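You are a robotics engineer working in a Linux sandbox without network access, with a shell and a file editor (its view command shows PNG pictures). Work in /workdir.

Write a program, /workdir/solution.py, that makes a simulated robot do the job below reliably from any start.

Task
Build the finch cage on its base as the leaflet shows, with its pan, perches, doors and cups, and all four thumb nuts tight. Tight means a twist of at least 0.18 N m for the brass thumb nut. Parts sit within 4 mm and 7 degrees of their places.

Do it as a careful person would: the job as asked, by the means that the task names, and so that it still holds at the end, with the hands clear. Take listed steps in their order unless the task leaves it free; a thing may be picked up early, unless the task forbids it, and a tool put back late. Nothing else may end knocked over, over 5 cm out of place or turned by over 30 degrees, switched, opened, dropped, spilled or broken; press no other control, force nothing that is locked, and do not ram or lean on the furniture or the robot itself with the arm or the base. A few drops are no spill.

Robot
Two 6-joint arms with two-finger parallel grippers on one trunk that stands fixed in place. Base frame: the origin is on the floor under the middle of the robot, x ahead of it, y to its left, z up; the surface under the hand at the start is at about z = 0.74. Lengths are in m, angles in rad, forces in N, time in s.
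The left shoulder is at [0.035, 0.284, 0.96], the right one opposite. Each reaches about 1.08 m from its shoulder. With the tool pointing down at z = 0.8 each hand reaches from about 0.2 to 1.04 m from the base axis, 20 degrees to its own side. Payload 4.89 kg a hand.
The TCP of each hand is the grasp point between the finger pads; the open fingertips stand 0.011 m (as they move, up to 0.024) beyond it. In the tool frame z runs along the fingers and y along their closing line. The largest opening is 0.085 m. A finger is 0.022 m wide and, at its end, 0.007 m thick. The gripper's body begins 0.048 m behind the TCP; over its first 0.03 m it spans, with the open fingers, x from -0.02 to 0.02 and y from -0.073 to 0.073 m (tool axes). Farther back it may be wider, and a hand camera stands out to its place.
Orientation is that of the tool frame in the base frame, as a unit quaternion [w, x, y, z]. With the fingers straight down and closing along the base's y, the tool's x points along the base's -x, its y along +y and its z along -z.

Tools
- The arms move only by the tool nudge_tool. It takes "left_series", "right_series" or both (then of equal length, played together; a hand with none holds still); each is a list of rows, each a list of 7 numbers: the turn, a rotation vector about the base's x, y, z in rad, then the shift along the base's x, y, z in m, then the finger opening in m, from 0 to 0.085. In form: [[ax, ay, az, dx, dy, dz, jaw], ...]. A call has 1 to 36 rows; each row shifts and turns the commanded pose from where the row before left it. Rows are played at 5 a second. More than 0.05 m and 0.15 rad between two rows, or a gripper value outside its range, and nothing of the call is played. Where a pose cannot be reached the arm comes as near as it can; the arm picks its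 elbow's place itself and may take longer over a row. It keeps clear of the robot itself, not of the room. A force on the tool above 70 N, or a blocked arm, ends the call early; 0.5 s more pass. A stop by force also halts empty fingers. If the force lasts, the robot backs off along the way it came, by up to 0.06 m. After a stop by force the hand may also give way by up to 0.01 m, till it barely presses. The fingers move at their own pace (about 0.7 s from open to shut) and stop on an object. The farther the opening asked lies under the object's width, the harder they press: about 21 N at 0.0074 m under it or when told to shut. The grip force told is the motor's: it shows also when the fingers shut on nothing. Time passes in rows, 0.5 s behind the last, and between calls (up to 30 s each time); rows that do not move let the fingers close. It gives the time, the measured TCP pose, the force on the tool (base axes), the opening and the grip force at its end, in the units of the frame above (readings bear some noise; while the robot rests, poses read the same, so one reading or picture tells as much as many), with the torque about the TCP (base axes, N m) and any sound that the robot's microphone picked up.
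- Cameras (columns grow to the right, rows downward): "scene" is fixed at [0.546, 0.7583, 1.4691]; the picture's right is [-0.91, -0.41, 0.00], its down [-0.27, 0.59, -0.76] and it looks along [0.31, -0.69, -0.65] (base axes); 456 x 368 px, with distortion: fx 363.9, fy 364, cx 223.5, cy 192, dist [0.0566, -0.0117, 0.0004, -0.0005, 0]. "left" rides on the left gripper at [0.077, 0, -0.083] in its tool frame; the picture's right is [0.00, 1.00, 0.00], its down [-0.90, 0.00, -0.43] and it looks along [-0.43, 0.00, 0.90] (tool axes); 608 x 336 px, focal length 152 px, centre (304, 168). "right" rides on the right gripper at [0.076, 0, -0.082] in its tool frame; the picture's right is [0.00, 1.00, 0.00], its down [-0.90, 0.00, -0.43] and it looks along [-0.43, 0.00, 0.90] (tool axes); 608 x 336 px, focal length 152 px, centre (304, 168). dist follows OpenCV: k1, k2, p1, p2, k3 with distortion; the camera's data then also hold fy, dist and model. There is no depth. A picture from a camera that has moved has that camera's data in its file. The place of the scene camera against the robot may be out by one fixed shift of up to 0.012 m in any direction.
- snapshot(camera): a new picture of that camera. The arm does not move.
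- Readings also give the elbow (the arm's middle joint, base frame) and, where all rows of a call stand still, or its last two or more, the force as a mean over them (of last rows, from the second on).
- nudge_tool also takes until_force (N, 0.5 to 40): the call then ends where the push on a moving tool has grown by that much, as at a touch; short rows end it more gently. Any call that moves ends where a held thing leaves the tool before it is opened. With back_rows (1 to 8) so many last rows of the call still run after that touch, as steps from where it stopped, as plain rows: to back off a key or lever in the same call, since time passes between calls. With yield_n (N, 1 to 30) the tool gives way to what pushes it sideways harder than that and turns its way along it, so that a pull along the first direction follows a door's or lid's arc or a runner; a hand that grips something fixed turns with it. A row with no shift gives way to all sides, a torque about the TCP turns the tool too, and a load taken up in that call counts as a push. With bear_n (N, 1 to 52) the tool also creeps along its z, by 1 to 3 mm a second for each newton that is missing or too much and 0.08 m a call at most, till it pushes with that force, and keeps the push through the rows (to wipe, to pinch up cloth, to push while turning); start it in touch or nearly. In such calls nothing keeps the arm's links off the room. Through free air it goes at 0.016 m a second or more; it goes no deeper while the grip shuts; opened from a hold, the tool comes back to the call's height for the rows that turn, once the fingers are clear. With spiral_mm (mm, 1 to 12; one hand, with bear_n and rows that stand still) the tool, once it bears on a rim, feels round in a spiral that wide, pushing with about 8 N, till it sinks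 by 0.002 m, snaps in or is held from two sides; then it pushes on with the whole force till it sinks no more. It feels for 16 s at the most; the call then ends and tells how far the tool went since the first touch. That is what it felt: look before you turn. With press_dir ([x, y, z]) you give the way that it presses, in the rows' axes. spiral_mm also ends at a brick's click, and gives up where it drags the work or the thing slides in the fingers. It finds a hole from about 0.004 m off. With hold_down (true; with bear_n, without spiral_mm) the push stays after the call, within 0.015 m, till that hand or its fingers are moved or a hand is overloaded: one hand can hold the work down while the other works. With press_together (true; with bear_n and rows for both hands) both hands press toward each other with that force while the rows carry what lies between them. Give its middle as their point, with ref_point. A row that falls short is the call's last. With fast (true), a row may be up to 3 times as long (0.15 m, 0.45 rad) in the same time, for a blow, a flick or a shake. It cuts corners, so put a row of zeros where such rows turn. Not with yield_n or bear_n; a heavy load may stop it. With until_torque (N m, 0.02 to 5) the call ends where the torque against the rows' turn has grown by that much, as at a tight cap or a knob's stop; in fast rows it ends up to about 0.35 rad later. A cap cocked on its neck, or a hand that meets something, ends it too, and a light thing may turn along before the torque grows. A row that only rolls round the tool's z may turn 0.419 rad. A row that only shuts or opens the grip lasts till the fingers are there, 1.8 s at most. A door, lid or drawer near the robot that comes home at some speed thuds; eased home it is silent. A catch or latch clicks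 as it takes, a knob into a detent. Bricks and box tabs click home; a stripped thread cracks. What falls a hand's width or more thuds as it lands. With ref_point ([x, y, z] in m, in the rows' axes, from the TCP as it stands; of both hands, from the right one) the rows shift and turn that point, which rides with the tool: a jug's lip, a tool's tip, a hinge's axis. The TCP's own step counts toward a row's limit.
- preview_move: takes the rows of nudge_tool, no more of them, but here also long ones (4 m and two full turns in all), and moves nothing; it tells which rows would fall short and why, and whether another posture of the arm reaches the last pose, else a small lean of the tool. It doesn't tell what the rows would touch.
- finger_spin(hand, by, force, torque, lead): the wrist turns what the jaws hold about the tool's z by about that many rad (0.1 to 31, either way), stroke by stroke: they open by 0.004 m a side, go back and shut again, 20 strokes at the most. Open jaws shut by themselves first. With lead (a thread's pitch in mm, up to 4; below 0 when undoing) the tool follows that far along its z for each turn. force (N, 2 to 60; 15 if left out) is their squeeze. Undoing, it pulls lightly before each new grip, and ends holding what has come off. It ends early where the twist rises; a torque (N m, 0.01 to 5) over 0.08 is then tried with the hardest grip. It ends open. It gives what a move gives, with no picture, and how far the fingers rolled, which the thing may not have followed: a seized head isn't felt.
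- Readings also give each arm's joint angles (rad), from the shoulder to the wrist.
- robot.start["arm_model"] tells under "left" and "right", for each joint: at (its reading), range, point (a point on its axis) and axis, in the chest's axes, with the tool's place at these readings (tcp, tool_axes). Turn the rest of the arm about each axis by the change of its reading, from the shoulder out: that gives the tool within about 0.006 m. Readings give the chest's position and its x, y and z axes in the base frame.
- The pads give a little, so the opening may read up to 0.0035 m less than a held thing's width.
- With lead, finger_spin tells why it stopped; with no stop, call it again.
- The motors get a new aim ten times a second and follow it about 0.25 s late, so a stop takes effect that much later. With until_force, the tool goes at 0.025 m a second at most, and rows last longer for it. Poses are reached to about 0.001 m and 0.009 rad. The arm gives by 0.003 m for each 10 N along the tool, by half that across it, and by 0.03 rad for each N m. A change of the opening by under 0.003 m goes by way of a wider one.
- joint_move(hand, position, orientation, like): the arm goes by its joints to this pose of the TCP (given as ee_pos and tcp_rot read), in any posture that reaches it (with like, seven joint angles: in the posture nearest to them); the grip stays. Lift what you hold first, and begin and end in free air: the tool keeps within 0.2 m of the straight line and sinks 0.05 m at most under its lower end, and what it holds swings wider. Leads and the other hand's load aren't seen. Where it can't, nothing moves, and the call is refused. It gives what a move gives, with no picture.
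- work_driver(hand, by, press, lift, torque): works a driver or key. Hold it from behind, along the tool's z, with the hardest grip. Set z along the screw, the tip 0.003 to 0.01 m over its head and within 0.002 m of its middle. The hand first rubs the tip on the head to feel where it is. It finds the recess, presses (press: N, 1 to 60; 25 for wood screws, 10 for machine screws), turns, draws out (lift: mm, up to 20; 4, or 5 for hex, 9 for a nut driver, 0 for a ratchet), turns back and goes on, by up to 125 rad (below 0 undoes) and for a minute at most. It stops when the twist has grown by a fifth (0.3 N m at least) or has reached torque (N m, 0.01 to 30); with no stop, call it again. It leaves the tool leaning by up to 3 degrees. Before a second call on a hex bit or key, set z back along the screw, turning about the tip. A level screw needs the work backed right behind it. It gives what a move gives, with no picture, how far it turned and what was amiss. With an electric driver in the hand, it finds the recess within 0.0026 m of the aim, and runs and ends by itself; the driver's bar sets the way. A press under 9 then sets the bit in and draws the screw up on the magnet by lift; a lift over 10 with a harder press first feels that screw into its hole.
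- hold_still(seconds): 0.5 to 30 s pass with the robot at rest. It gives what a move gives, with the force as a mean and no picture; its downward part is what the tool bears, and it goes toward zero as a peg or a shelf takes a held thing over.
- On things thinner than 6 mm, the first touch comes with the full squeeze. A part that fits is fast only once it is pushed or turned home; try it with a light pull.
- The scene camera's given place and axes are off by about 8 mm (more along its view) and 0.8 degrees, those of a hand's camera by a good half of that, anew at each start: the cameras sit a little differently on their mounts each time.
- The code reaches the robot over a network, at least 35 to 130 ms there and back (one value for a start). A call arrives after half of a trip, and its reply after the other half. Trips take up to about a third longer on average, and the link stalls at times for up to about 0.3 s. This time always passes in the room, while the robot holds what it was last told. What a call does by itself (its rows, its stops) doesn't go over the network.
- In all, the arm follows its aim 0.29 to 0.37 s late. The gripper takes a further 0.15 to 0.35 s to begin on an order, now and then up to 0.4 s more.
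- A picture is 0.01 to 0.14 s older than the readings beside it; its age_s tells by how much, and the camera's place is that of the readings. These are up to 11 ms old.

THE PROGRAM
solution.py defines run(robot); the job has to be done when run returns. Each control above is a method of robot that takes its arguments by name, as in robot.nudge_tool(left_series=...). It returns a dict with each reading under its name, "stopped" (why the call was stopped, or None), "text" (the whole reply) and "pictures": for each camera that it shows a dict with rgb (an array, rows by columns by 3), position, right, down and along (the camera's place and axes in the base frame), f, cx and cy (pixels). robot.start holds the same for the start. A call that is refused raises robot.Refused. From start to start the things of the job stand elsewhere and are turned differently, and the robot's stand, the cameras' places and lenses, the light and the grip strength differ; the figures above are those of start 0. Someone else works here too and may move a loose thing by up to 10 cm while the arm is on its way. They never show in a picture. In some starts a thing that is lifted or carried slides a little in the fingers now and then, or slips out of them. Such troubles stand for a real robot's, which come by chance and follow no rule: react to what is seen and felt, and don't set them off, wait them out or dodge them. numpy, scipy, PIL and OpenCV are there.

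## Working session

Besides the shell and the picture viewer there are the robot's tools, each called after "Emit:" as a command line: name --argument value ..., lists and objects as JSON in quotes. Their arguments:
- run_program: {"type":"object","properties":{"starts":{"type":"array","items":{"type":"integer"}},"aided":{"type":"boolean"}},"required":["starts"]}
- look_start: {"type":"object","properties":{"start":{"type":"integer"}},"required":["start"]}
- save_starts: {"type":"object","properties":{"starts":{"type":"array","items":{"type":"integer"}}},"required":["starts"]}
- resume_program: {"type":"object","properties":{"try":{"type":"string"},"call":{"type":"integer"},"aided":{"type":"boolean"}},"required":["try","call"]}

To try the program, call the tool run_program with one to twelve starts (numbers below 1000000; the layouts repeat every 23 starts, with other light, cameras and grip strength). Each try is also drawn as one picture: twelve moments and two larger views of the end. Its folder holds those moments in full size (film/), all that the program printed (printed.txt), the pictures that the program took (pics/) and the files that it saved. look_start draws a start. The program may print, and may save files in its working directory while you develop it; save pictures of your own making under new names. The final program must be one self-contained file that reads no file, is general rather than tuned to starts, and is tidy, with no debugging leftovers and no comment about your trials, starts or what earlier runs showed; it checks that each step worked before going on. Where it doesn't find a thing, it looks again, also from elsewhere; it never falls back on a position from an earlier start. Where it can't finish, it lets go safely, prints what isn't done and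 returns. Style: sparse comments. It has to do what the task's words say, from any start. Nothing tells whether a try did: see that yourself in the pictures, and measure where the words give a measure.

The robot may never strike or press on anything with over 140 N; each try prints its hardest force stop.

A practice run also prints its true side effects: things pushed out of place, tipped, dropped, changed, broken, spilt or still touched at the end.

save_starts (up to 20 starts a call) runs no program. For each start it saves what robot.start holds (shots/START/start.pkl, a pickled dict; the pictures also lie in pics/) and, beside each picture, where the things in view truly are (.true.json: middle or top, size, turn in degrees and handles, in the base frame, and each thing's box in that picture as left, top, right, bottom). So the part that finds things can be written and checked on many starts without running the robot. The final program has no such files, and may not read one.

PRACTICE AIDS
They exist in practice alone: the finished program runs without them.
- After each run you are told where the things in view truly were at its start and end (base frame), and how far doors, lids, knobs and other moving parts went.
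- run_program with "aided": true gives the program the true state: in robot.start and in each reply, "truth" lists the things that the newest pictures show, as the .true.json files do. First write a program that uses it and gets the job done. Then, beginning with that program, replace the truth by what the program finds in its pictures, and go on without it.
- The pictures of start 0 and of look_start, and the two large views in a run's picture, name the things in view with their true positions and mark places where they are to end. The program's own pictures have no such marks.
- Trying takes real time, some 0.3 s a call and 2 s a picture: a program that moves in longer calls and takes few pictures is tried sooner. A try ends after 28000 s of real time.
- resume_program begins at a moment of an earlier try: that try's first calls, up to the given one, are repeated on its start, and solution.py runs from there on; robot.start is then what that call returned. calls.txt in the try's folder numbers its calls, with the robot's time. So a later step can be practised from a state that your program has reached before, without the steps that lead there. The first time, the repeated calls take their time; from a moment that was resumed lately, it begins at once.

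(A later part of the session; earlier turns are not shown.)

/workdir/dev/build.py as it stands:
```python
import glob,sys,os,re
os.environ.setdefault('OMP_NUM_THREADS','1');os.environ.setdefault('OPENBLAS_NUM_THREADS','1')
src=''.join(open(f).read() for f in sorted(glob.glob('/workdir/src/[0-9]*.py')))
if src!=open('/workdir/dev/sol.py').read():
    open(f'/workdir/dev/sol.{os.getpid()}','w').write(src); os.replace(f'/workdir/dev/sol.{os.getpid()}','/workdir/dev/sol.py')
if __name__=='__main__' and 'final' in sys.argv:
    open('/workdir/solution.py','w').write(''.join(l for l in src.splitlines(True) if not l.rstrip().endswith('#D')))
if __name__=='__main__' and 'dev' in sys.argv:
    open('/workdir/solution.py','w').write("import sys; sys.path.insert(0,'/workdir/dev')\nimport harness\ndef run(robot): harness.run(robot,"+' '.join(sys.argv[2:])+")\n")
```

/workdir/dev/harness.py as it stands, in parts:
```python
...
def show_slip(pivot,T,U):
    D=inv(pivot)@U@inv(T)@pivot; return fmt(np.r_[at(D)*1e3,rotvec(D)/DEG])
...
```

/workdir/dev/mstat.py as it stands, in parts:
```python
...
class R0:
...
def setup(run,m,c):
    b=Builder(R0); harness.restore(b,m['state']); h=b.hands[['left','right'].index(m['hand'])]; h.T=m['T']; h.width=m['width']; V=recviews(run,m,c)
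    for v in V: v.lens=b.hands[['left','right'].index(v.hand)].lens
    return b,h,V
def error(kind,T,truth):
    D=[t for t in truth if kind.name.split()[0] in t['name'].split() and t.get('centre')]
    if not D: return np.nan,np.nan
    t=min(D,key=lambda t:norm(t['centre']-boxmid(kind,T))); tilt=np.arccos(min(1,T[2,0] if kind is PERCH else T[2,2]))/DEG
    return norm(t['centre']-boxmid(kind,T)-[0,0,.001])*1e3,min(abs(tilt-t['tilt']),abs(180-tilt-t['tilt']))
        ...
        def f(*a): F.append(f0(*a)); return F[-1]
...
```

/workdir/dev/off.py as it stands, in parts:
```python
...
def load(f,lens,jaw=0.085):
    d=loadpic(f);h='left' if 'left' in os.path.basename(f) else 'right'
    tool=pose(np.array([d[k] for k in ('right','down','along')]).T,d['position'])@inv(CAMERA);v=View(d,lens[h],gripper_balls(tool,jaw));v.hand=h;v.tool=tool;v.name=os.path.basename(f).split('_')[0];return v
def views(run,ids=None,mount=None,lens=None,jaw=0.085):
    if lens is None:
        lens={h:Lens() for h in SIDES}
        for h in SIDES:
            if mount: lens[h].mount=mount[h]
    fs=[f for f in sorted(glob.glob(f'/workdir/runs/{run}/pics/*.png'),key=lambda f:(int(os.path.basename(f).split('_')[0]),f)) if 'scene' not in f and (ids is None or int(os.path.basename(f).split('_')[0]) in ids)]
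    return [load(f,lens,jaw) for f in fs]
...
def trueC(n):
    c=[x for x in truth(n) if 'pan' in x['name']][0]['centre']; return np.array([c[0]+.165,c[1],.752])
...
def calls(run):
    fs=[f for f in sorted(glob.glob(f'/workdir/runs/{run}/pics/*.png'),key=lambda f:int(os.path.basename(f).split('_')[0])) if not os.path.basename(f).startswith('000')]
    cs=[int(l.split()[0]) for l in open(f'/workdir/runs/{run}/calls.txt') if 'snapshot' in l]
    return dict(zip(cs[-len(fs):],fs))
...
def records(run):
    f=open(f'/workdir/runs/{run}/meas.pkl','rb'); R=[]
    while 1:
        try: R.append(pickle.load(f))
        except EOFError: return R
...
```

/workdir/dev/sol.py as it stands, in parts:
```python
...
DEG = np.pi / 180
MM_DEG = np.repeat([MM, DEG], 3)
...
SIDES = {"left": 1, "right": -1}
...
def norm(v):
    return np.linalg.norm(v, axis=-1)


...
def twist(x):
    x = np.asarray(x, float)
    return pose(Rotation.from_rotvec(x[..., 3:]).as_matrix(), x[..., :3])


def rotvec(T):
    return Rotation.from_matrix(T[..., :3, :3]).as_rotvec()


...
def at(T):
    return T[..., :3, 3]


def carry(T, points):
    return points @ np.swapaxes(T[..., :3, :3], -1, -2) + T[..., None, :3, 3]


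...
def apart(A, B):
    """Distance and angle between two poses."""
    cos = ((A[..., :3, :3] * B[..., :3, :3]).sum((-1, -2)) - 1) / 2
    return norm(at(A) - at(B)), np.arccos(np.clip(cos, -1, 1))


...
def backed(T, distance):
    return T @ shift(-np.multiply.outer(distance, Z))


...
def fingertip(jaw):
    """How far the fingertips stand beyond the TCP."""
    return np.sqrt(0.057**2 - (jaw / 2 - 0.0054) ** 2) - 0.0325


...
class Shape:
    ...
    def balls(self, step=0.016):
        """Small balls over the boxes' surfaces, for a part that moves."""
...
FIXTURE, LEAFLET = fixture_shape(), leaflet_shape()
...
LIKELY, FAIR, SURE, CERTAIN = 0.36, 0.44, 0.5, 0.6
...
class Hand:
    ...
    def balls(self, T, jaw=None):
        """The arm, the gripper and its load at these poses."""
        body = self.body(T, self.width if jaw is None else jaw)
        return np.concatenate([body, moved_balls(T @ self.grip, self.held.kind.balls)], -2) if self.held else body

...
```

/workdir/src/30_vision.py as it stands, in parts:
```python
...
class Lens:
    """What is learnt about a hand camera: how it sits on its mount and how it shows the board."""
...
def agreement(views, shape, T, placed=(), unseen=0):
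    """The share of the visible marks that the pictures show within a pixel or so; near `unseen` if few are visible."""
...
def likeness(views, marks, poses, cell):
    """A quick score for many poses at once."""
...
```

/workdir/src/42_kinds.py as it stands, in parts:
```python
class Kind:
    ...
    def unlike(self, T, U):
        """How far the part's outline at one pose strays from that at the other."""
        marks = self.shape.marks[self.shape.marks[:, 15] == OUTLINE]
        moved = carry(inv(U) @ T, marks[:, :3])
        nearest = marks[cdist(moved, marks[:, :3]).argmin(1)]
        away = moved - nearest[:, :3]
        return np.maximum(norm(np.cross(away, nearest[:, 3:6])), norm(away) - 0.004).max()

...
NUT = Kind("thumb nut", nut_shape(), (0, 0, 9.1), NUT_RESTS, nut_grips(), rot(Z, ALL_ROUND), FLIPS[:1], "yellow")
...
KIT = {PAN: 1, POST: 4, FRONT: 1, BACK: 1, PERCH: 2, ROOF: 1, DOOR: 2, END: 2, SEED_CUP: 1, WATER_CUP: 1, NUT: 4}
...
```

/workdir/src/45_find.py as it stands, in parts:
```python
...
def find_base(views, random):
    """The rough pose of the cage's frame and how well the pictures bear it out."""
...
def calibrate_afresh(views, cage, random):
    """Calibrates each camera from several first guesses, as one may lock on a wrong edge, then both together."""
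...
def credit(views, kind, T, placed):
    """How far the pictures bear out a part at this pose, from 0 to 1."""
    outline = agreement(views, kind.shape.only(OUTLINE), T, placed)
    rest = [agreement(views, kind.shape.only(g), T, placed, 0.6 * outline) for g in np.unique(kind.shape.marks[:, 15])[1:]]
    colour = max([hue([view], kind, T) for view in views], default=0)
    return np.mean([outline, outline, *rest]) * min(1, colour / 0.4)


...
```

```bash
cd /workdir/dev; cat > tcal.py <<'E'
from off import *
def survey_views(run):
    if int(run[:3])<15: return views(run)[:26],None
    c=calls(run); ck=pickle.load(open(f'/workdir/runs/{run}/ck.pkl','rb')); L={h:Lens() for h in SIDES}
    return [load(f,L) for k,f in c.items() if k<=min(ck)][:26]
if __name__=='__main__':
  r=np.random.default_rng(int(sys.argv[1]))
  for run in sys.argv[2:]:
    V=survey_views(run); n=int(run.split('start')[1])%23; out=[]
    for k in range(4):
        t=time.time()
        C,s=find_base(V[:4],r); C=calibrate_afresh(V,C,r); a=agreement(V,FIXTURE,C); again=a<CERTAIN
        if again: C=calibrate_afresh(V,find_base(V,r)[0],r)
        out.append(f"{s:.2f} {'AGAIN'*int(again)} "+'/'.join(f"{agreement([v for v in V if v.hand==h],FIXTURE,C):.2f}" for h in SIDES)+' '+str(((at(C)-trueC(n))*1e3).round(1)))
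        if k==0:
            G=[v.T for v in V]; print(run,f'{time.time()-t:.0f}s',*[np.r_[at(v.lens.mount)*1e3,rotvec(v.lens.mount)/DEG].round(1) for v in V[:2]])
        E={h:twist(r.normal(size=6)*(3.5,3.5,8,.35,.35,.35)*MM_DEG) for h in SIDES}
        for v,g in zip(V,G): v.given=g@E[v.hand]; v.lens.mount=np.eye(4)
    print('   ',' | '.join(out),flush=True)
E
(python3 tcal.py 0 023_start36 023_start25 023_start34 023_start38 022_start8 022_start10 > /tmp/c1.txt 2>&1 &) ; python3 tcal.py 1 022_start18 022_start20 016_start0 016_start2 017_start11 017_start15 > /tmp/c2.txt 2>&1; sleep 15; cat /tmp/c1.txt /tmp/c2.txt
```

```text
023_start36 12s [-1.1 -6.4 -7.3 -0.   0.4  0.3] [-4.1  5.2  0.8  0.3 -0.3  0.3]
    0.66  0.83/0.77 [ 1.1 -0.7 -0.2] | 0.81  0.83/0.77 [ 1.1 -0.6 -0.2] | 0.82  0.83/0.77 [ 1.1 -0.6 -0.2] | 0.81  0.83/0.77 [ 1.1 -0.6 -0.2]
023_start25 16s [ 1.2  4.1 -0.4  0.5  0.2 -0. ] [-0.3  5.  -3.7 -0.3 -0.2  0.1]
    0.79  0.79/0.75 [-0.1 -0.3 -1.2] | 0.79  0.79/0.75 [-0.1 -0.3 -1.2] | 0.78  0.79/0.75 [-0.1 -0.3 -1.2] | 0.79  0.79/0.75 [-0.1 -0.3 -1.2]
023_start34 11s [ 2.4 -2.5 -5.2 -0.   0.  -0.2] [ 1.   4.4 -2.2  0.1 -0.2 -0.2]
    0.83  0.84/0.83 [-0.2  0.5 -0.7] | 0.83  0.84/0.83 [-0.2  0.5 -0.7] | 0.83  0.84/0.83 [-0.2  0.5 -0.7] | 0.83  0.84/0.83 [-0.2  0.5 -0.7]
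023_start38 12s [-3.  -3.6  4.2  0.3  0.2 -0.6] [ 1.4 -3.9  2.8  0.   0.3 -0.6]
    0.81  0.83/0.81 [ 0.  -0.6 -0.2] | 0.80  0.83/0.81 [ 0.  -0.6 -0.2] | 0.80  0.83/0.81 [ 0.  -0.5 -0.2] | 0.80  0.83/0.81 [ 0.  -0.5 -0.2]
022_start8 11s [-2.1 -0.8  4.1 -0.1 -0.4 -0.3] [ 2.2  3.5 -5.8 -0.1  0.7 -0.6]
    0.79  0.78/0.82 [-0.4  0.3 -0.9] | 0.80  0.78/0.82 [-0.4  0.3 -0.9] | 0.79  0.78/0.82 [-0.4  0.3 -0.9] | 0.80  0.78/0.82 [-0.4  0.3 -0.9]
022_start10 12s [-1.8 -0.2  4.8  0.1 -0.1 -0.1] [ 6.8  3.3  4.6 -0.2  0.3 -0. ]
    0.80  0.82/0.82 [ 0.2 -0.4 -0.9] | 0.82  0.82/0.82 [ 0.2 -0.4 -0.9] | 0.80  0.82/0.82 [ 0.2 -0.4 -0.9] | 0.62  0.82/0.82 [ 0.2 -0.4 -0.9]
022_start18 12s [-3.1 -4.4 -3.1  0.1  0.1 -0.2] [ 1.4 -3.1  2.5  0.1  0.2  0.1]
    0.81  0.82/0.77 [-0.7 -0.3 -0.7] | 0.81  0.82/0.77 [-0.7 -0.3 -0.7] | 0.80  0.82/0.77 [-0.7 -0.3 -0.7] | 0.80  0.82/0.77 [-0.7 -0.3 -0.7]
022_start20 11s [ 2.3 -0.8 -1.2  0.   0.2 -0.2] [-3.   1.1 -5.7 -0.   0.3  0. ]
    0.83  0.79/0.82 [-0.2  0.4 -1.2] | 0.83  0.79/0.82 [-0.2  0.4 -1.2] | 0.82  0.79/0.82 [-0.2  0.4 -1.2] | 0.83  0.79/0.82 [-0.2  0.4 -1.2]
016_start0 11s [-0.6 -2.1 -2.5 -0.4 -0.2  0.2] [ -1.    2.3 -12.6  -0.2  -0.2  -0. ]
    0.82  0.78/0.81 [-0.2 -0.  -0.8] | 0.67  0.78/0.81 [-0.2 -0.  -0.8] | 0.82  0.78/0.81 [-0.2 -0.  -0.8] | 0.64  0.78/0.81 [-0.2 -0.  -0.8]
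016_start2 13s [ -0.3   0.5 -11.   -0.    0.   -0.3] [-2.4  0.3  5.8  0.3  0.2 -0.1]
    0.80  0.83/0.79 [-0.4  0.3 -0.9] | 0.80  0.83/0.79 [-0.4  0.3 -0.9] | 0.81  0.83/0.79 [-0.4  0.3 -0.9] | 0.80  0.83/0.79 [-0.4  0.3 -0.9]
017_start11 11s [ 6.1 -3.6  4.5  0.1  0.2 -0.3] [-4.7 -1.6 -3.5  0.1 -0.1  0. ]
    0.80  0.79/0.78 [-0.2  0.5 -0.6] | 0.80  0.79/0.78 [-0.2  0.5 -0.6] | 0.79  0.79/0.78 [-0.2  0.5 -0.6] | 0.79  0.79/0.78 [-0.2  0.5 -0.6]
017_start15 13s [ 5.8 -2.1 -2.2 -0.1  0.2  0.4] [-2.8  1.1 -5.2  0.1  0.1  0.7]
    0.80  0.83/0.77 [ 1.  -1.  -0.5] | 0.80  0.83/0.77 [ 1.  -1.  -0.5] | 0.80  0.83/0.77 [ 1.  -1.  -0.5] | 0.80  0.83/0.77 [ 1.  -1.  -0.5]
```

```bash
cd /workdir/dev; cat mstat.py mrep.py; ls -la /tmp/m*.pkl; python3 mrep.py 2>&1 | tail -40
```

```text
# re-run measure on records
from off import *
import harness,sol
class R0:
    start=pickle.load(open('/workdir/shots/0/start.pkl','rb')); Refused=RuntimeError
harness.QUIET=True; harness.F=open('/dev/null','w')
def setup(run,m,c):
    b=Builder(R0); harness.restore(b,m['state']); h=b.hands[['left','right'].index(m['hand'])]; h.T=m['T']; h.width=m['width']; V=recviews(run,m,c)
    for v in V: v.lens=b.hands[['left','right'].index(v.hand)].lens
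    return b,h,V
def error(kind,T,truth):
    D=[t for t in truth if kind.name.split()[0] in t['name'].split() and t.get('centre')]
    if not D: return np.nan,np.nan
    t=min(D,key=lambda t:norm(t['centre']-boxmid(kind,T))); tilt=np.arccos(min(1,T[2,0] if kind is PERCH else T[2,2]))/DEG
    return norm(t['centre']-boxmid(kind,T)-[0,0,.001])*1e3,min(abs(tilt-t['tilt']),abs(180-tilt-t['tilt']))
if __name__=='__main__':
  out=[]
  for run in sys.argv[2:]:
    c=calls(run); seen={}
    for m in records(run):
        b,h,V=setup(run,m,c); kind=h.held.kind; k=(b.parts.index(h.held),h.name); seen[k]=seen.get(k,0)+1
        if len(V)<2 or seen[k]>3 or kind is NUT: continue
        F=[]; f0=sol.fit
        def f(*a): F.append(f0(*a)); return F[-1]
        sol.fit=f; b.measure(h,V); sol.fit=f0
        riv=max(F[1:],key=lambda x:x[0]); d,a=apart(riv[1]@kind.middle,h.T@h.anchor@kind.middle)
        out.append((run[-2:],m['call'],kind.name,F[0][0],*error(kind,F[0][1],m['truth']),riv[0],*error(kind,riv[1],m['truth']),d*1e3,a/DEG,*error(kind,h.T@h.grip,m['truth'])))
  pickle.dump(out,open(sys.argv[1],'wb'))
import pickle,numpy as np
O=pickle.load(open('/tmp/m1.pkl','rb'))+pickle.load(open('/tmp/m2.pkl','rb'))
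for k in dict.fromkeys(o[2] for o in O):
    A=np.array([o[3:] for o in O if o[2]==k]); print(k,len(A),'snug',np.nanmedian(A[:,:3],0).round(2),'rival',np.nanmedian(A[:,3:6],0).round(2))
for o in O:
    if max(o[4],o[7],o[11])>2.6 or max(o[5],o[8])>3: print(*o[:3],'snug %.2f e%.1f/%.0f rival %.2f e%.1f/%.0f d%.1f/%.0f'%o[3:11],'gain %.2f'%(o[6]-o[3]),'final e%.1f/%.0f'%o[11:])
-rw-r--r-- 1 agent agent 14420 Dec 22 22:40 /tmp/m1.pkl
-rw-r--r-- 1 agent agent 13632 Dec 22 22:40 /tmp/m2.pkl
post 35 snug [0.65 0.73 0.42] rival [0.66 1.18 0.39]
back 8 snug [0.62 0.86 0.41] rival [0.62 1.17 0.36]
front 8 snug [0.59 0.66 1.04] rival [0.6  0.83 0.85]
end 14 snug [0.61 1.71 0.51] rival [0.67 1.12 0.47]
perch 12 snug [0.53 1.32 0.27] rival [0.65 1.21 0.23]
door 38 snug [0.55 1.34 0.67] rival [0.59 1.35 0.76]
roof 6 snug [0.66 0.89 0.43] rival [0.69 1.15 0.52]
yellow cup 4 snug [0.68 1.36 0.36] rival [0.7  1.32 1.58]
blue cup 4 snug [0.6  1.26 0.68] rival [0.63 1.56 2.1 ]
t8 329 perch snug 0.59 e1.4/1 rival 0.63 e2.9/0 d2.0/1 gain 0.04 final e1.4/1
t8 450 door snug 0.38 e2.0/1 rival 0.41 e1.9/6 d1.5/7 gain 0.03 final e2.0/1
10 153 post snug 0.76 e0.4/0 rival 0.76 e8.5/0 d8.8/0 gain 0.00 final e0.4/0
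10 175 post snug 0.68 e0.4/0 rival 0.71 e3.0/0 d3.0/1 gain 0.03 final e0.4/0
10 320 end snug 0.45 e3.5/1 rival 0.61 e0.9/0 d5.1/1 gain 0.16 final e0.9/0
10 326 end snug 0.44 e4.4/1 rival 0.58 e1.1/1 d4.5/2 gain 0.14 final e1.1/1
10 331 end snug 0.45 e4.1/1 rival 0.60 e1.4/1 d4.5/2 gain 0.15 final e1.4/1
10 357 perch snug 0.50 e5.9/10 rival 0.70 e1.2/1 d6.6/11 gain 0.20 final e1.2/1
10 399 door snug 0.57 e2.1/1 rival 0.57 e2.7/1 d0.9/2 gain 0.01 final e2.1/1
10 442 door snug 0.50 e3.0/2 rival 0.60 e0.7/2 d2.6/0 gain 0.10 final e0.7/2
18 126 post snug 0.56 e0.6/0 rival 0.59 e11.4/0 d11.3/1 gain 0.02 final e0.6/0
18 334 door snug 0.61 e0.7/2 rival 0.55 e2.4/4 d1.9/6 gain -0.07 final e0.7/2
18 567 yellow cup snug 0.60 e1.3/0 rival 0.62 e10.9/11 d11.5/16 gain 0.02 final e1.3/0
20 324 door snug 0.45 e1.4/0 rival 0.52 e4.0/7 d3.6/7 gain 0.07 final e1.4/0
20 349 door snug 0.38 e1.2/0 rival 0.59 e3.1/3 d1.6/6 gain 0.21 final e3.1/3
20 358 door snug 0.51 e0.8/1 rival 0.58 e4.2/2 d4.6/3 gain 0.07 final e0.8/1
25 158 post snug 0.53 e2.9/1 rival 0.55 e2.7/1 d0.9/1 gain 0.02 final e2.9/1
25 203 post snug 0.61 e5.4/1 rival 0.68 e2.3/2 d3.2/1 gain 0.06 final e5.4/1
25 205 post snug 0.60 e5.6/0 rival 0.66 e4.0/1 d3.5/0 gain 0.06 final e5.6/0
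25 214 post snug 0.37 e5.3/0 rival 0.47 e4.5/4 d6.6/5 gain 0.10 final e5.3/0
25 219 post snug 0.44 e5.3/1 rival 0.54 e10.5/1 d14.9/6 gain 0.10 final e5.3/1
25 224 post snug 0.40 e5.6/1 rival 0.54 e2.0/1 d7.3/0 gain 0.13 final e2.0/1
25 428 end snug 0.51 e4.2/2 rival 0.63 e1.1/0 d5.6/2 gain 0.12 final e1.1/0
25 466 perch snug 0.47 e0.7/0 rival 0.60 e13.0/0 d12.8/1 gain 0.13 final e0.7/0
25 547 door snug 0.42 e4.7/4 rival 0.50 e1.7/1 d3.6/9 gain 0.08 final e4.7/4
25 549 door snug 0.42 e4.8/4 rival 0.55 e1.8/0 d3.6/9 gain 0.13 final e4.8/4
25 558 door snug 0.47 e4.8/12 rival 0.59 e3.4/5 d6.8/7 gain 0.12 final e4.8/12
25 575 door snug 0.31 e5.4/1 rival 0.51 e3.5/1 d2.6/3 gain 0.20 final e3.6/1
25 596 door snug 0.31 e5.9/4 rival 0.54 e1.5/8 d8.1/16 gain 0.23 final e1.5/8
25 829 blue cup snug 0.58 e1.7/1 rival 0.63 e4.7/3 d4.7/7 gain 0.05 final e1.7/1
34 329 door snug 0.61 e0.6/0 rival 0.59 e0.9/5 d0.6/5 gain -0.02 final e0.6/0
```

```bash
cd /workdir/dev; cat > mcand.py <<'E'
from mstat import *
def cands(b,hand,views,T):
    kind,placed=hand.held.kind,b.placed()
    pivot = backed(hand.T, PAD * MM - fingertip(hand.width))
    rock = 0.1 if hand.hold["flat"] else 2
    snug, loose = np.array([0.3, 0.1, 0.3, rock, 0.2 + rock, rock]), np.array([2, 0.02, 2, rock, 3, rock])
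    poses = pivot @ twist(b.random.normal(size=(3000, 6)) * 3 * loose * MM_DEG) @ inv(pivot) @ T
    starts=[T]
    for U in poses[np.argsort(-likeness(views, kind.outline, poses, 4))[:100]]:
        if len(starts)<9 and all(kind.unlike(U,S)>0.003 for S in starts): starts.append(U)
    F=[fit(views, kind, T, placed, snug, pivot, 3)]+[fit(views,kind,U,placed,loose,pivot,5) for U in starts]
    return [(s,U,[credit([v],kind,U,placed) for v in views]) for s,U in F],pivot
if __name__=='__main__':
  out=[]; r=np.random.default_rng(0)
  for run in sys.argv[2:]:
    c=calls(run); seen={}
    for m in records(run):
        b,h,V=setup(run,m,c); kind=h.held.kind; k=(b.parts.index(h.held),h.name); seen[k]=seen.get(k,0)+1
        if len(V)<2 or seen[k]>3 or kind is NUT: continue
        T0=h.T@h.anchor; pivot = backed(h.T, PAD * MM - fingertip(h.width))
        for j in range(3):
            a=r.uniform(0,6.28); d=r.uniform(3,7); T=T0 if j==0 else pivot@twist(np.array([d*np.cos(a),0,d*np.sin(a),0,r.uniform(-18,18)*(j-1),0])*MM_DEG)@inv(pivot)@T0
            F,_=cands(b,h,V,T)
            out.append(dict(run=run,call=m['call'],kind=list(KIT).index(kind),j=j,T=T,T0=T0,F=F,E=[error(kind,f[1],m['truth']) for f in F],E0=error(kind,T0,m['truth']),pivot=pivot,own=[v.lens is h.lens for v in V],hT=h.T,truth=m['truth']))
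  pickle.dump(out,open(sys.argv[1],'wb'))
E
grep -n "def unlike" -A6 ../src/42_kinds.py; (python3 mcand.py /tmp/k1.pkl 022_start8 022_start10 022_start18 > /tmp/k1.txt 2>&1 &); time python3 mcand.py /tmp/k2.pkl 022_start20 023_start25 023_start34; cat /tmp/k1.txt
```

```text
30:    def unlike(self, T, U):
31-        """How far the part's outline at one pose strays from that at the other."""
32-        marks = self.shape.marks[self.shape.marks[:, 15] == OUTLINE]
33-        moved = carry(inv(U) @ T, marks[:, :3])
34-        nearest = marks[cdist(moved, marks[:, :3]).argmin(1)]
35-        away = moved - nearest[:, :3]
36-        return np.maximum(norm(np.cross(away, nearest[:, 3:6])), norm(away) - 0.004).max()
real	2m33.527s
user	2m17.869s
sys	0m1.909s
```

```bash
cd /workdir/dev; sleep 20; cat /tmp/k1.txt; cat > mrule.py <<'E'
from mstat import *
O=pickle.load(open('/tmp/k1.pkl','rb'))+pickle.load(open('/tmp/k2.pkl','rb'))
KS=list(KIT)
def dev(kind,A,B): return norm(carry(A,kind.balls[:,:3])-carry(B,kind.balls[:,:3])).max()*1e3
def choose(o,c0,cd,ca,cap,fix=True):
    kind=KS[o['kind']]; T=o['T']; best=(o['F'][0][0],0)
    for k,(s,U,_) in enumerate(o['F'][1:],1):
        d,a=apart(U@kind.middle,T@kind.middle); m=s-c0-min(cd*d+ca*a,cap+.2*(cd*d+ca*a))
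        if s>FAIR and m>best[0]: best=(m,k)
    return o['F'][best[1]][1]
def rep(*p):
    real=[];slip=[];still=[]
    for o in O:
        kind=KS[o['kind']]; U=choose(o,*p); good=o['E0'][0]<1.8 and o['E0'][1]<2
        if o['j']==0: (still if good else real).append(error(kind,U,o['truth'])[0])
        elif good: slip.append(dev(kind,U,o['T0']))
    f=lambda a,t:f"n{len(a)} mean {np.nanmean(a):.2f} >{t}: {np.sum(np.array(a)>t)} >{2*t}: {np.sum(np.array(a)>2*t)}"
    print(p,'still',f(still,2.5),'| real',f(real,2.5),'| synth',f(slip,3))
if __name__=='__main__':
    for p in [(.05,8,.4,.1),(.04,6,.25,.2),(.04,6,.25,.1),(.03,6,.25,.1),(.02,6,.25,.1),(.01,6,.25,.1),(0,6,.25,.1),(.02,8,.3,.1),(.02,4,.2,.1),(.0,10,.4,.1),(.02,4,.1,.1),(0,0,0,0)]: rep(*p)
E
python3 mrule.py
```

```text
(0.05, 8, 0.4, 0.1) still n101 mean 1.01 >2.5: 2 >5.0: 0 | real n30 mean 2.44 >2.5: 11 >5.0: 4 | synth n202 mean 3.74 >3: 82 >6: 26
(0.04, 6, 0.25, 0.2) still n101 mean 1.04 >2.5: 3 >5.0: 0 | real n30 mean 2.12 >2.5: 9 >5.0: 3 | synth n202 mean 3.26 >3: 73 >6: 19
(0.04, 6, 0.25, 0.1) still n101 mean 1.04 >2.5: 3 >5.0: 0 | real n30 mean 2.12 >2.5: 9 >5.0: 3 | synth n202 mean 3.30 >3: 74 >6: 20
(0.03, 6, 0.25, 0.1) still n101 mean 1.09 >2.5: 4 >5.0: 1 | real n30 mean 1.94 >2.5: 8 >5.0: 0 | synth n202 mean 3.24 >3: 72 >6: 18
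(0.02, 6, 0.25, 0.1) still n101 mean 1.09 >2.5: 4 >5.0: 1 | real n30 mean 1.89 >2.5: 8 >5.0: 0 | synth n202 mean 3.16 >3: 72 >6: 17
(0.01, 6, 0.25, 0.1) still n101 mean 1.12 >2.5: 4 >5.0: 1 | real n30 mean 1.87 >2.5: 8 >5.0: 0 | synth n202 mean 3.16 >3: 72 >6: 18
(0, 6, 0.25, 0.1) still n101 mean 1.21 >2.5: 5 >5.0: 2 | real n30 mean 1.86 >2.5: 8 >5.0: 0 | synth n202 mean 3.17 >3: 72 >6: 18
(0.02, 8, 0.3, 0.1) still n101 mean 1.05 >2.5: 3 >5.0: 0 | real n30 mean 1.90 >2.5: 8 >5.0: 0 | synth n202 mean 3.30 >3: 75 >6: 19
(0.02, 4, 0.2, 0.1) still n101 mean 1.19 >2.5: 5 >5.0: 2 | real n30 mean 1.81 >2.5: 7 >5.0: 0 | synth n202 mean 3.20 >3: 70 >6: 18
(0.0, 10, 0.4, 0.1) still n101 mean 1.08 >2.5: 3 >5.0: 0 | real n30 mean 1.87 >2.5: 8 >5.0: 0 | synth n202 mean 3.24 >3: 76 >6: 20
(0.02, 4, 0.1, 0.1) still n101 mean 1.20 >2.5: 5 >5.0: 2 | real n30 mean 1.83 >2.5: 7 >5.0: 0 | synth n202 mean 3.17 >3: 70 >6: 17
(0, 0, 0, 0) still n101 mean 1.74 >2.5: 13 >5.0: 7 | real n30 mean 2.22 >2.5: 8 >5.0: 2 | synth n202 mean 3.39 >3: 69 >6: 21
```

```bash
cd /workdir/dev; python3 - <<'E'
from mrule import *
p=(.02,8,.3,.1)
for kind in KS:
    A=[];B=[]
    for o in O:
        if KS[o['kind']] is kind and o['j'] and o['E0'][0]<1.8 and o['E0'][1]<2:
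            U=choose(o,*p); A.append(dev(kind,U,o['T0'])); B.append(min(dev(kind,f[1],o['T0']) for f in o['F']))
    if A: print(kind.name,len(A),np.percentile(A,[50,80,90,100]).round(1),'best cand',np.percentile(B,[50,80,90,100]).round(1))
for o in O:
    kind=KS[o['kind']]; U=choose(o,*p); good=o['E0'][0]<1.8 and o['E0'][1]<2
    if good and (dev(kind,U,o['T0'])>(6 if o['j'] else 3)):
        b=min(o['F'],key=lambda f:dev(kind,f[1],o['T0'])); f=[f for f in o['F'] if f[1] is U][0]
        print(o['run'][-2:],o['call'],kind.name,o['j'],'slip',harness.show_slip(o['pivot'],o['T'],o['T0']),'err',harness.show_slip(o['pivot'],o['T0'],U),'%.2f'%f[0],np.round(f[2],2),'nearest %.1f %.2f'%(dev(kind,b[1],o['T0']),b[0]),np.round(b[2],2),o['own'].index(True))
E
```

```text
pan 10 [1.7 2.1 2.1 2.2] best cand [1.5 1.8 1.8 1.9]
post 48 [ 2.1  3.8  5.8 14.2] best cand [ 1.5  2.6  3.4 13.3]
front 14 [2.7 3.5 3.9 4.1] best cand [1.7 2.3 2.4 2.8]
back 16 [1.9 2.7 3.  3.1] best cand [1.8 2.  2.2 2.4]
perch 20 [ 3.5  6.7 14.1 30.8] best cand [ 2.6  3.7  6.  22.1]
roof 10 [1.9 2.1 2.4 4.8] best cand [1.2 1.7 2.  2.1]
door 54 [ 3.3  5.2  6.4 11.8] best cand [2.  3.4 3.7 5.8]
end 14 [1.3 2.4 2.9 2.9] best cand [1.1 1.8 2.2 2.4]
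yellow cup 8 [ 3.2  6.1  7.6 10.6] best cand [2.7 4.1 5.3 8.1]
blue cup 8 [4.  5.7 6.  6.6] best cand [3.1 5.  5.5 5.7]
t8 307 perch 2 slip [-6.8 0.0 0.4 -0.0 1.4 0.0] err [6.3 0.1 -0.1 0.0 -1.4 0.1] 0.62 [0.63 0.62] nearest 0.6 0.68 [0.63 0.76] 0
t8 329 perch 0 slip [0.0 0.0 0.0 -0.0 0.0 -0.0] err [1.7 0.0 -3.8 0.2 1.8 0.2] 0.67 [0.72 0.63] nearest 1.0 0.59 [0.54 0.64] 1
t8 406 door 0 slip [-0.0 0.0 0.0 -0.0 -0.0 0.0] err [-0.5 0.0 1.1 -2.7 -1.9 -2.6] 0.63 [0.68 0.56] nearest 1.9 0.59 [0.59 0.58] 0
t8 408 door 1 slip [-4.8 0.0 4.0 -0.0 -0.0 0.0] err [3.9 -0.1 -4.2 -1.1 1.5 -0.8] 0.50 [0.66 0.14 0.12] nearest 3.7 0.56 [0.69 0.51 0.43] 0
t8 417 door 2 slip [2.2 0.0 5.0 -0.0 17.0 -0.0] err [-2.9 -0.1 -2.0 -0.1 14.2 -0.3] 0.51 [0.17 0.55] nearest 3.9 0.36 [0.16 0.38] 1
t8 441 door 0 slip [-0.0 0.0 0.0 0.0 0.0 -0.0] err [-1.0 0.2 1.4 -3.4 -0.1 0.8] 0.61 [0.6  0.44 0.  ] nearest 1.9 0.53 [0.59 0.42 0.  ] 0
t8 450 door 2 slip [3.9 -0.0 1.3 0.0 3.1 0.0] err [-3.9 -0.1 3.3 0.2 10.0 0.4] 0.46 [0.   0.52] nearest 1.8 0.30 [0.   0.34] 1
10 153 post 1 slip [3.9 0.0 -5.8 -0.0 -0.0 -0.0] err [-4.1 -0.0 5.5 0.0 0.0 0.0] 0.75 [0.7  0.38] nearest 0.9 0.74 [0.76 0.32] 1
10 378 perch 0 slip [0.0 0.0 0.0 0.0 0.0 -0.0] err [0.6 -0.1 -2.8 0.6 -0.5 -0.2] 0.64 [0.81 0.5 ] nearest 0.5 0.40 [0.39 0.39] 1
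10 431 door 0 slip [0.0 -0.0 0.0 0.0 0.0 0.0] err [-1.3 -0.0 1.3 1.7 -1.7 1.2] 0.55 [0.59 0.48] nearest 1.2 0.47 [0.47 0.09] 0
10 433 door 0 slip [0.0 -0.0 0.0 0.0 0.0 0.0] err [-1.6 -0.2 1.6 1.3 -2.2 0.6] 0.58 [0.59 0.45 0.  ] nearest 1.2 0.50 [0.51 0.09 0.  ] 0
18 126 post 1 slip [4.7 0.0 0.6 -0.0 0.0 -0.0] err [-3.4 0.0 4.5 0.2 0.7 -0.1] 0.60 [0.34 0.53] nearest 4.8 0.34 [0.15 0.37] 0
18 323 door 1 slip [1.5 0.0 6.2 0.0 -0.0 0.0] err [-1.4 -0.1 -2.1 -0.2 -9.1 0.5] 0.63 [0.68 0.6 ] nearest 4.7 0.56 [0.56 0.57] 0
18 325 door 1 slip [-3.3 0.0 -5.6 0.0 -0.0 0.0] err [-0.6 0.1 -1.9 -1.6 -8.7 0.9] 0.60 [0.6  0.67 0.53] nearest 3.5 0.55 [0.66 0.57 0.44] 0
18 567 yellow cup 1 slip [-2.8 0.0 -6.3 -0.0 -0.0 0.0] err [-2.5 0.5 6.2 -6.8 -2.6 -4.4] 0.63 [0.77 0.44] nearest 8.1 0.52 [0.33 0.5 ] 0
18 567 yellow cup 2 slip [-5.3 0.0 1.3 -0.0 -0.5 -0.0] err [5.4 -0.2 -1.0 -2.5 0.0 -1.7] 0.54 [0.56 0.52] nearest 4.2 0.56 [0.6  0.52] 0
20 88 post 2 slip [-5.9 0.0 -0.0 -0.0 11.7 0.0] err [11.2 0.0 7.9 -0.3 -1.3 0.4] 0.56 [0.28 0.53] nearest 13.3 0.45 [0.27 0.4 ] 0
20 131 post 1 slip [-6.9 -0.0 0.1 -0.0 0.0 0.0] err [10.4 -0.0 7.6 0.0 -0.4 0.2] 0.58 [0.64 0.55] nearest 7.3 0.42 [0.61 0.29] 0
20 291 perch 1 slip [-4.8 0.0 4.0 0.0 -0.0 -0.0] err [4.9 -0.2 -4.2 0.0 0.5 0.0] 0.55 [0.48 0.61] nearest 6.8 0.55 [0.48 0.61] 1
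20 291 perch 2 slip [1.0 -0.0 -6.1 0.0 -15.2 0.0] err [8.7 -0.1 12.8 0.0 14.6 -0.2] 0.58 [0.55 0.61] nearest 22.1 0.49 [0.46 0.51] 1
20 324 door 0 slip [0.0 0.0 0.0 0.0 0.0 0.0] err [4.2 0.0 1.8 0.1 -0.2 0.2] 0.56 [0.03 0.57] nearest 0.4 0.45 [0.02 0.52] 1
20 324 door 2 slip [-1.5 0.0 -6.4 -0.0 9.9 0.0] err [-0.2 -0.0 6.5 0.0 -10.1 0.0] 0.48 [0.2  0.51] nearest 4.4 0.55 [0.31 0.57] 1
20 349 door 0 slip [0.0 -0.0 0.0 0.0 -0.0 0.0] err [-1.1 0.1 1.0 0.4 5.1 1.1] 0.59 [0.   0.   0.56] nearest 1.0 0.38 [0.   0.   0.37] 0
25 466 perch 0 slip [0.0 0.0 0.0 -0.0 0.0 0.0] err [0.8 -0.0 -0.6 0.0 -2.7 0.0] 0.58 [0.74 0.47] nearest 0.4 0.47 [0.38 0.54] 1
25 466 perch 2 slip [-5.8 0.0 -1.3 0.0 -12.7 -0.0] err [11.2 -0.1 6.1 0.0 -0.5 -0.5] 0.62 [0.73 0.51] nearest 3.6 0.55 [0.61 0.51] 1
25 488 perch 2 slip [6.8 -0.0 -1.2 -0.0 -17.1 -0.0] err [-6.1 -0.0 3.3 -0.0 17.0 -0.0] 0.34 [0.4  0.29] nearest 3.0 0.47 [0.69 0.29] 1
25 829 blue cup 1 slip [4.0 -0.0 -0.6 0.0 -0.0 0.0] err [-3.4 -0.4 4.1 2.5 0.6 1.8] 0.70 [0.69 0.7 ] nearest 4.3 0.59 [0.58 0.61] 1
34 87 post 2 slip [-3.6 -0.0 -5.7 -0.0 12.1 -0.0] err [-3.5 0.0 8.3 -0.3 -2.9 -0.4] 0.53 [0.29 0.49] nearest 5.6 0.47 [0.26 0.45] 0
34 151 post 0 slip [0.0 0.0 0.0 0.0 0.0 -0.0] err [2.7 0.0 -1.2 0.1 -0.8 -0.1] 0.77 [0.79 0.72] nearest 1.4 0.56 [0.44 0.67] 1
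```

```bash
cd /workdir; cat src/42_kinds.py; grep -n "ARM_MIX\|ARM_RADII" -B1 -A3 src/10_geom.py | head -60
```

```text
class Kind:
    """A sort of part. Rests are the ways it can lie: (turn, height of its middle, play in tilt and
    height, share). Twins are the turns that leave it the same, lookalikes those that only keep its
    outline. Racks are the work board's holders for it."""

    def __init__(self, name, shape, middle, rests, grips, twins=(), lookalikes=(), cue=None, racks=()):
        self.name, self.shape, self.rests, self.cue, self.racks = name, shape, rests, cue, racks
        self.middle = mm(*middle)
        self.balls = shape.balls()
        self.size = norm(self.balls[:, :3] - at(self.middle)).max()
        self.twins, self.lookalikes = (about(at(self.middle), np.array([np.eye(4), *turns]))
                                       for turns in (twins, lookalikes))
        levers = norm(np.cross(np.eye(3)[:, None], self.balls[:, :3] - at(self.middle))).max(1)
        self.play = np.r_[1, 1, 1, np.minimum(0.06 / levers, 3)]  # mm and degrees that move it about a mm
        groups = [OUTLINE] if len(lookalikes) else [OUTLINE, TELLTALE]
        self.outline = thinned(shape.marks[np.isin(shape.marks[:, 15], groups)], 48)
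        self.grips, itself = np.concatenate(grips), Solids([(shape.boxes, np.eye(4))])
        for distance in (0, 0.012, 0.025):
            gaps = itself.gaps(gripper_balls(backed(self.grips["tool"], distance), self.grips["opening"]))
            self.grips = self.grips[spare_room(gaps) > 0]

    def centre(self, T):
        return at(T @ self.middle)

    def points(self, T):
        return carry(T, thinned(self.shape.marks, 24)[:, :3])

    def unlike(self, T, U):
        """How far the part's outline at one pose strays from that at the other."""
        marks = self.shape.marks[self.shape.marks[:, 15] == OUTLINE]
        moved = carry(inv(U) @ T, marks[:, :3])
        nearest = marks[cdist(moved, marks[:, :3]).argmin(1)]
        away = moved - nearest[:, :3]
        return np.maximum(norm(np.cross(away, nearest[:, 3:6])), norm(away) - 0.004).max()

    def wobble(self, T):
        """How free the part's height and tilt are: hardly, if it sits squarely on a flat side."""
        return 0.1 if any(not tilt and norm(R[2, :3] - T[2, :3]) < 0.05 for R, _, tilt, *_ in self.rests) else 1

    def oddness(self, T):
        """How much more evidence it takes to believe in this pose than in the part's usual one."""
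        return (self.rests[0][0] is LEVEL) * (min(norm(T[2, :3] - Z), 0.03) + 0.06 * (T[2, 2] < 0.1))

    def resting(self, cage, xy, random, rests):
        """Random poses from these rests with the middle over these points."""
        turns, *numbers = zip(*rests)
        height, tilt, play, share = np.array(numbers, float)
        pick = random.choice(len(share), len(xy), p=share / share.sum())
        a, b, c, d = random.uniform(-1, 1, (4, len(xy)))
        tipped = rot(Z, 180 * a) @ rot(X, tilt[pick] * b) @ rot(Z, 180 * c) @ np.array(turns)[pick]
        return shift(ground(cage, xy, height[pick] + play[pick] * d)) @ tipped @ inv(self.middle)


def spare_room(gaps, reserve=1):
    """From the gaps of a hand's balls: the room around it, or 0 where it does not fit."""
    pads, rest = gaps[..., :PAD_BALLS].min(-1), gaps[..., PAD_BALLS:].min(-1)
    return np.where((pads > 0.002 * (reserve - 0.9)) & (rest > 0.0005 + 0.0025 * reserve), rest, 0)


LEVEL, FACE_DOWN, FACE_UP = np.eye(4), rot(X, -90), rot(X, 90)
FLIPS = [rot(axis, 180) for axis in (X, Y, Z)]
ALL_ROUND = range(15, 360, 15)
PANEL_RESTS = [(LEVEL, 69, 5, 0, 1), (FACE_DOWN, 16, 16, 10, 2)]
CUP_RESTS = [(LEVEL, 19, 0, 0, 1), (rot(X, 73), 19, 3, 2, 4), (FLIPS[0], 19, 0, 0, 0.5)]
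NUT_RESTS = [(LEVEL, 9.1, 0, 0, 1), (FLIPS[0], 4.9, 0, 0, 1), (LEVEL, 11, 95, 5, 1)]

PAN = Kind("pan", pan_shape(), (52, 0, 11), [(LEVEL, 11, 0, 0, 1), (LEVEL, 18, 14, 7, 1)], pan_grips())
POST = Kind("post", post_shape(), (0, 0, 72),
            [(LEVEL, 72, 0, 0, 1), (FACE_DOWN, 10, 0, 0, 1), (FACE_DOWN, 22, 18, 12, 1)], post_grips(),
            twins=rot(Z, [90, 180, 270]))
BACK = Kind("back", back_shape(), (0, 0, 69), PANEL_RESTS, bracket_grips() + edge_pinches(188, 138),
            lookalikes=FLIPS, cue="mesh", racks=[mm(169.5, 333, 0) @ rot(Z, -90) @ rot(X, 2)])
FRONT = Kind("front", front_shape(), (0, 0, 69), PANEL_RESTS, front_grips() + bracket_grips() + edge_pinches(188, 138),
             lookalikes=FLIPS, cue="mesh", racks=[mm(95, 333, 0) @ rot(Z, 90) @ rot(X, -2)])
END = Kind("end", end_shape(), (0, 0, 69),
           [(FACE_DOWN, 40, 44, 12, 6), (rot(X, -58), 38, 2, 3, 1), (rot(X, -50), 45, 2, 3, 1),
            (FACE_UP, 10, 12, 9, 1), (LEVEL, 69, 8, 1, 1)],
           end_grips() + edge_pinches(118, 138), lookalikes=FLIPS, cue="mesh",
           racks=[mm(-131, 365 * s, 0) @ rot(Z, 90 - 90 * s) for s in both(1)])
DOOR = Kind("door", door_shape(), (0, 0, 30),
            [(FACE_DOWN, 21, 1, 1, 2), (rot(X, -60), 16, 2, 1, 2), (FACE_DOWN, 18, 50, 8, 5),
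             (FACE_UP, 2, 1, 1, 1), (LEVEL, 30, 5, 1, 1)], door_grips(),
            lookalikes=[a @ b for a in (LEVEL, FLIPS[2]) for b in rot(Y, [0, 90, 180, 270])][1:], cue="red")
PERCH = Kind("perch", perch_shape(), (0, 0, 0), [(LEVEL, 5, 0, 0, 1), (LEVEL, 15, 20, 9, 1)], perch_grips(),
             twins=[a @ b for a in (LEVEL, FLIPS[2]) for b in rot(X, [0, *ALL_ROUND])][1:],
             racks=[mm(x, -265, 17) @ rot(Z, 90) for x in (-156, -91)])
ROOF = Kind("roof", roof_shape(), (0, 0, 7), [(LEVEL, 7, 0, 0, 2), (LEVEL, 18, 12, 10, 1)], roof_grips(),
            twins=FLIPS[2:], cue="mesh")
NUT = Kind("thumb nut", nut_shape(), (0, 0, 9.1), NUT_RESTS, nut_grips(), rot(Z, ALL_ROUND), FLIPS[:1], "yellow")
SEED_CUP = Kind("yellow cup", cup_shape(), (0, 0, 19), CUP_RESTS, cup_grips(), rot(Z, ALL_ROUND), cue="yellow")
WATER_CUP = Kind("blue cup", cup_shape(), (0, 0, 19), CUP_RESTS, cup_grips(), rot(Z, ALL_ROUND), cue="blue")
KIT = {PAN: 1, POST: 4, FRONT: 1, BACK: 1, PERCH: 2, ROOF: 1, DOOR: 2, END: 2, SEED_CUP: 1, WATER_CUP: 1, NUT: 4}


class Part:
    def __init__(self, kind):
        self.kind, self.T, self.built = kind, None, False
        self.fell_from = None
        self.misses = []  # tool poses at which taking it failed


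class Seat:
    """A part's place in the cage's frame. The part waits at `hover` before the mouth, goes in along `way`
    over `run` mm and is surely caught after `catch` mm. The mouth is felt for in steps of `slop` mm, sooner
    along y than along x by the factor `bias`. A nut still stands proud by its `thread` when it is in."""

    def __init__(self, name, kind, T, run, slop=1, catch=10, way=-Z, hover=(0, 0, 22), bias=1, host=None, thread=0):
        self.name, self.kind, self.T, self.way, self.host = name, kind, T, way, host
        self.run, self.slop, self.catch = run * MM, slop * MM, catch * MM
        self.hover = np.array(hover) * MM - self.run * way
        spots = sorted(grid(range(-2, 3), range(-2, 3)), key=lambda spot: norm(spot * (bias, 1)))
        self.probes = self.slop * np.array(spots[:3] + spots[:1] + spots[3:13])
        self.thread = self.proud = thread * MM
        self.part, self.done = None, False

    def vacate(self):
        part, self.part, self.proud = self.part, None, self.thread
        part.built, part.fell_from = False, part.kind.centre(part.T)


def leaflet():
    """The steps in their order, each a list of seats that may be filled in any order."""
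    def pair(name, kind, place, *entry, **more):
        return [Seat(name.format(side), kind, place(s), *entry, **more) for side, s in SIDES.items()]

    rows, wall = (("rear", ROD_X), ("front", -ROD_X)), POST_TOP - RAIL
    front = Seat("front", FRONT, mm(-ROD_X, 0, RAIL) @ rot(Z, 90), wall, 1.2, hover=(0, 0, 30), bias=0.7)
    return [
        [Seat("pan", PAN, mm(-83, 0, PAN_FLOOR + 1.3), 125, 1.5, 14, way=unit(X - 0.022 * Z), hover=(-12, 0, 15))],
        *[pair(row + " {} post", POST, lambda s: mm(x, s * ROD_Y, RECESS), ROD_TOP - RECESS, 1.5, 16) for row, x in rows],
        [Seat("back", BACK, mm(ROD_X, 0, RAIL) @ rot(Z, -90), wall, 1.2, hover=(-8, 0, 30), bias=0.7)],
        [front],
        pair("{} end", END, lambda s: mm(0, s * ROD_Y, RAIL) @ rot(Z, 90 - 90 * s), wall, 1.2,
             hover=(0, 0, 30), bias=1.4),
        pair("{} perch", PERCH, lambda s: mm(0, s * BRACKET_X, RAIL + BRACKET_Z + 5), 46, 1.5, 12),
        pair("{} door", DOOR, lambda s: front.T @ mm(s * DOOR_X, 4.2, DOOR_Z), 57, 1.1, 13,
             hover=(-55, 0, 15), bias=1.8, host=front),
        [Seat("roof", ROOF, mm(0, 0, POST_TOP), ROD_TOP - POST_TOP, 1.2)],
        *[pair(row + " {} thumb nut", NUT, lambda s: mm(x, s * ROD_Y, ROOF_TOP), 3, thread=6.2) for row, x in rows],
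        *[[Seat(kind.name, kind, mm(0, s * (ROD_Y + RING_Y), 89), 21, 2.5, hover=(0, 22 * s, 10))]
          for kind, s in ((SEED_CUP, 1), (WATER_CUP, -1))]]
188-PAD_BALLS = 30
189:ARM_MIX = np.array([[1 - t, t, 0, 0] for t in np.linspace(0, 1, 8)]
190-                   + [[0, 1.2, -0.2, 0], [0, 0.5, 0.5, 0], [0, 0, 1.15, -0.15], [0, 0, 0.55, 0.45]])
191:ARM_RADII = np.array([0.07, 0.055] + [0.048] * 5 + [0.05] * 5)
192-
193-
194-def moved_balls(T, balls):
--
204-def arm_balls(side, T):
205:    centres = ARM_MIX @ solve_arm(side, T)[2]
206:    return np.concatenate([centres, np.broadcast_to(ARM_RADII[:, None], centres.shape[:-1] + (1,))], -1)
```

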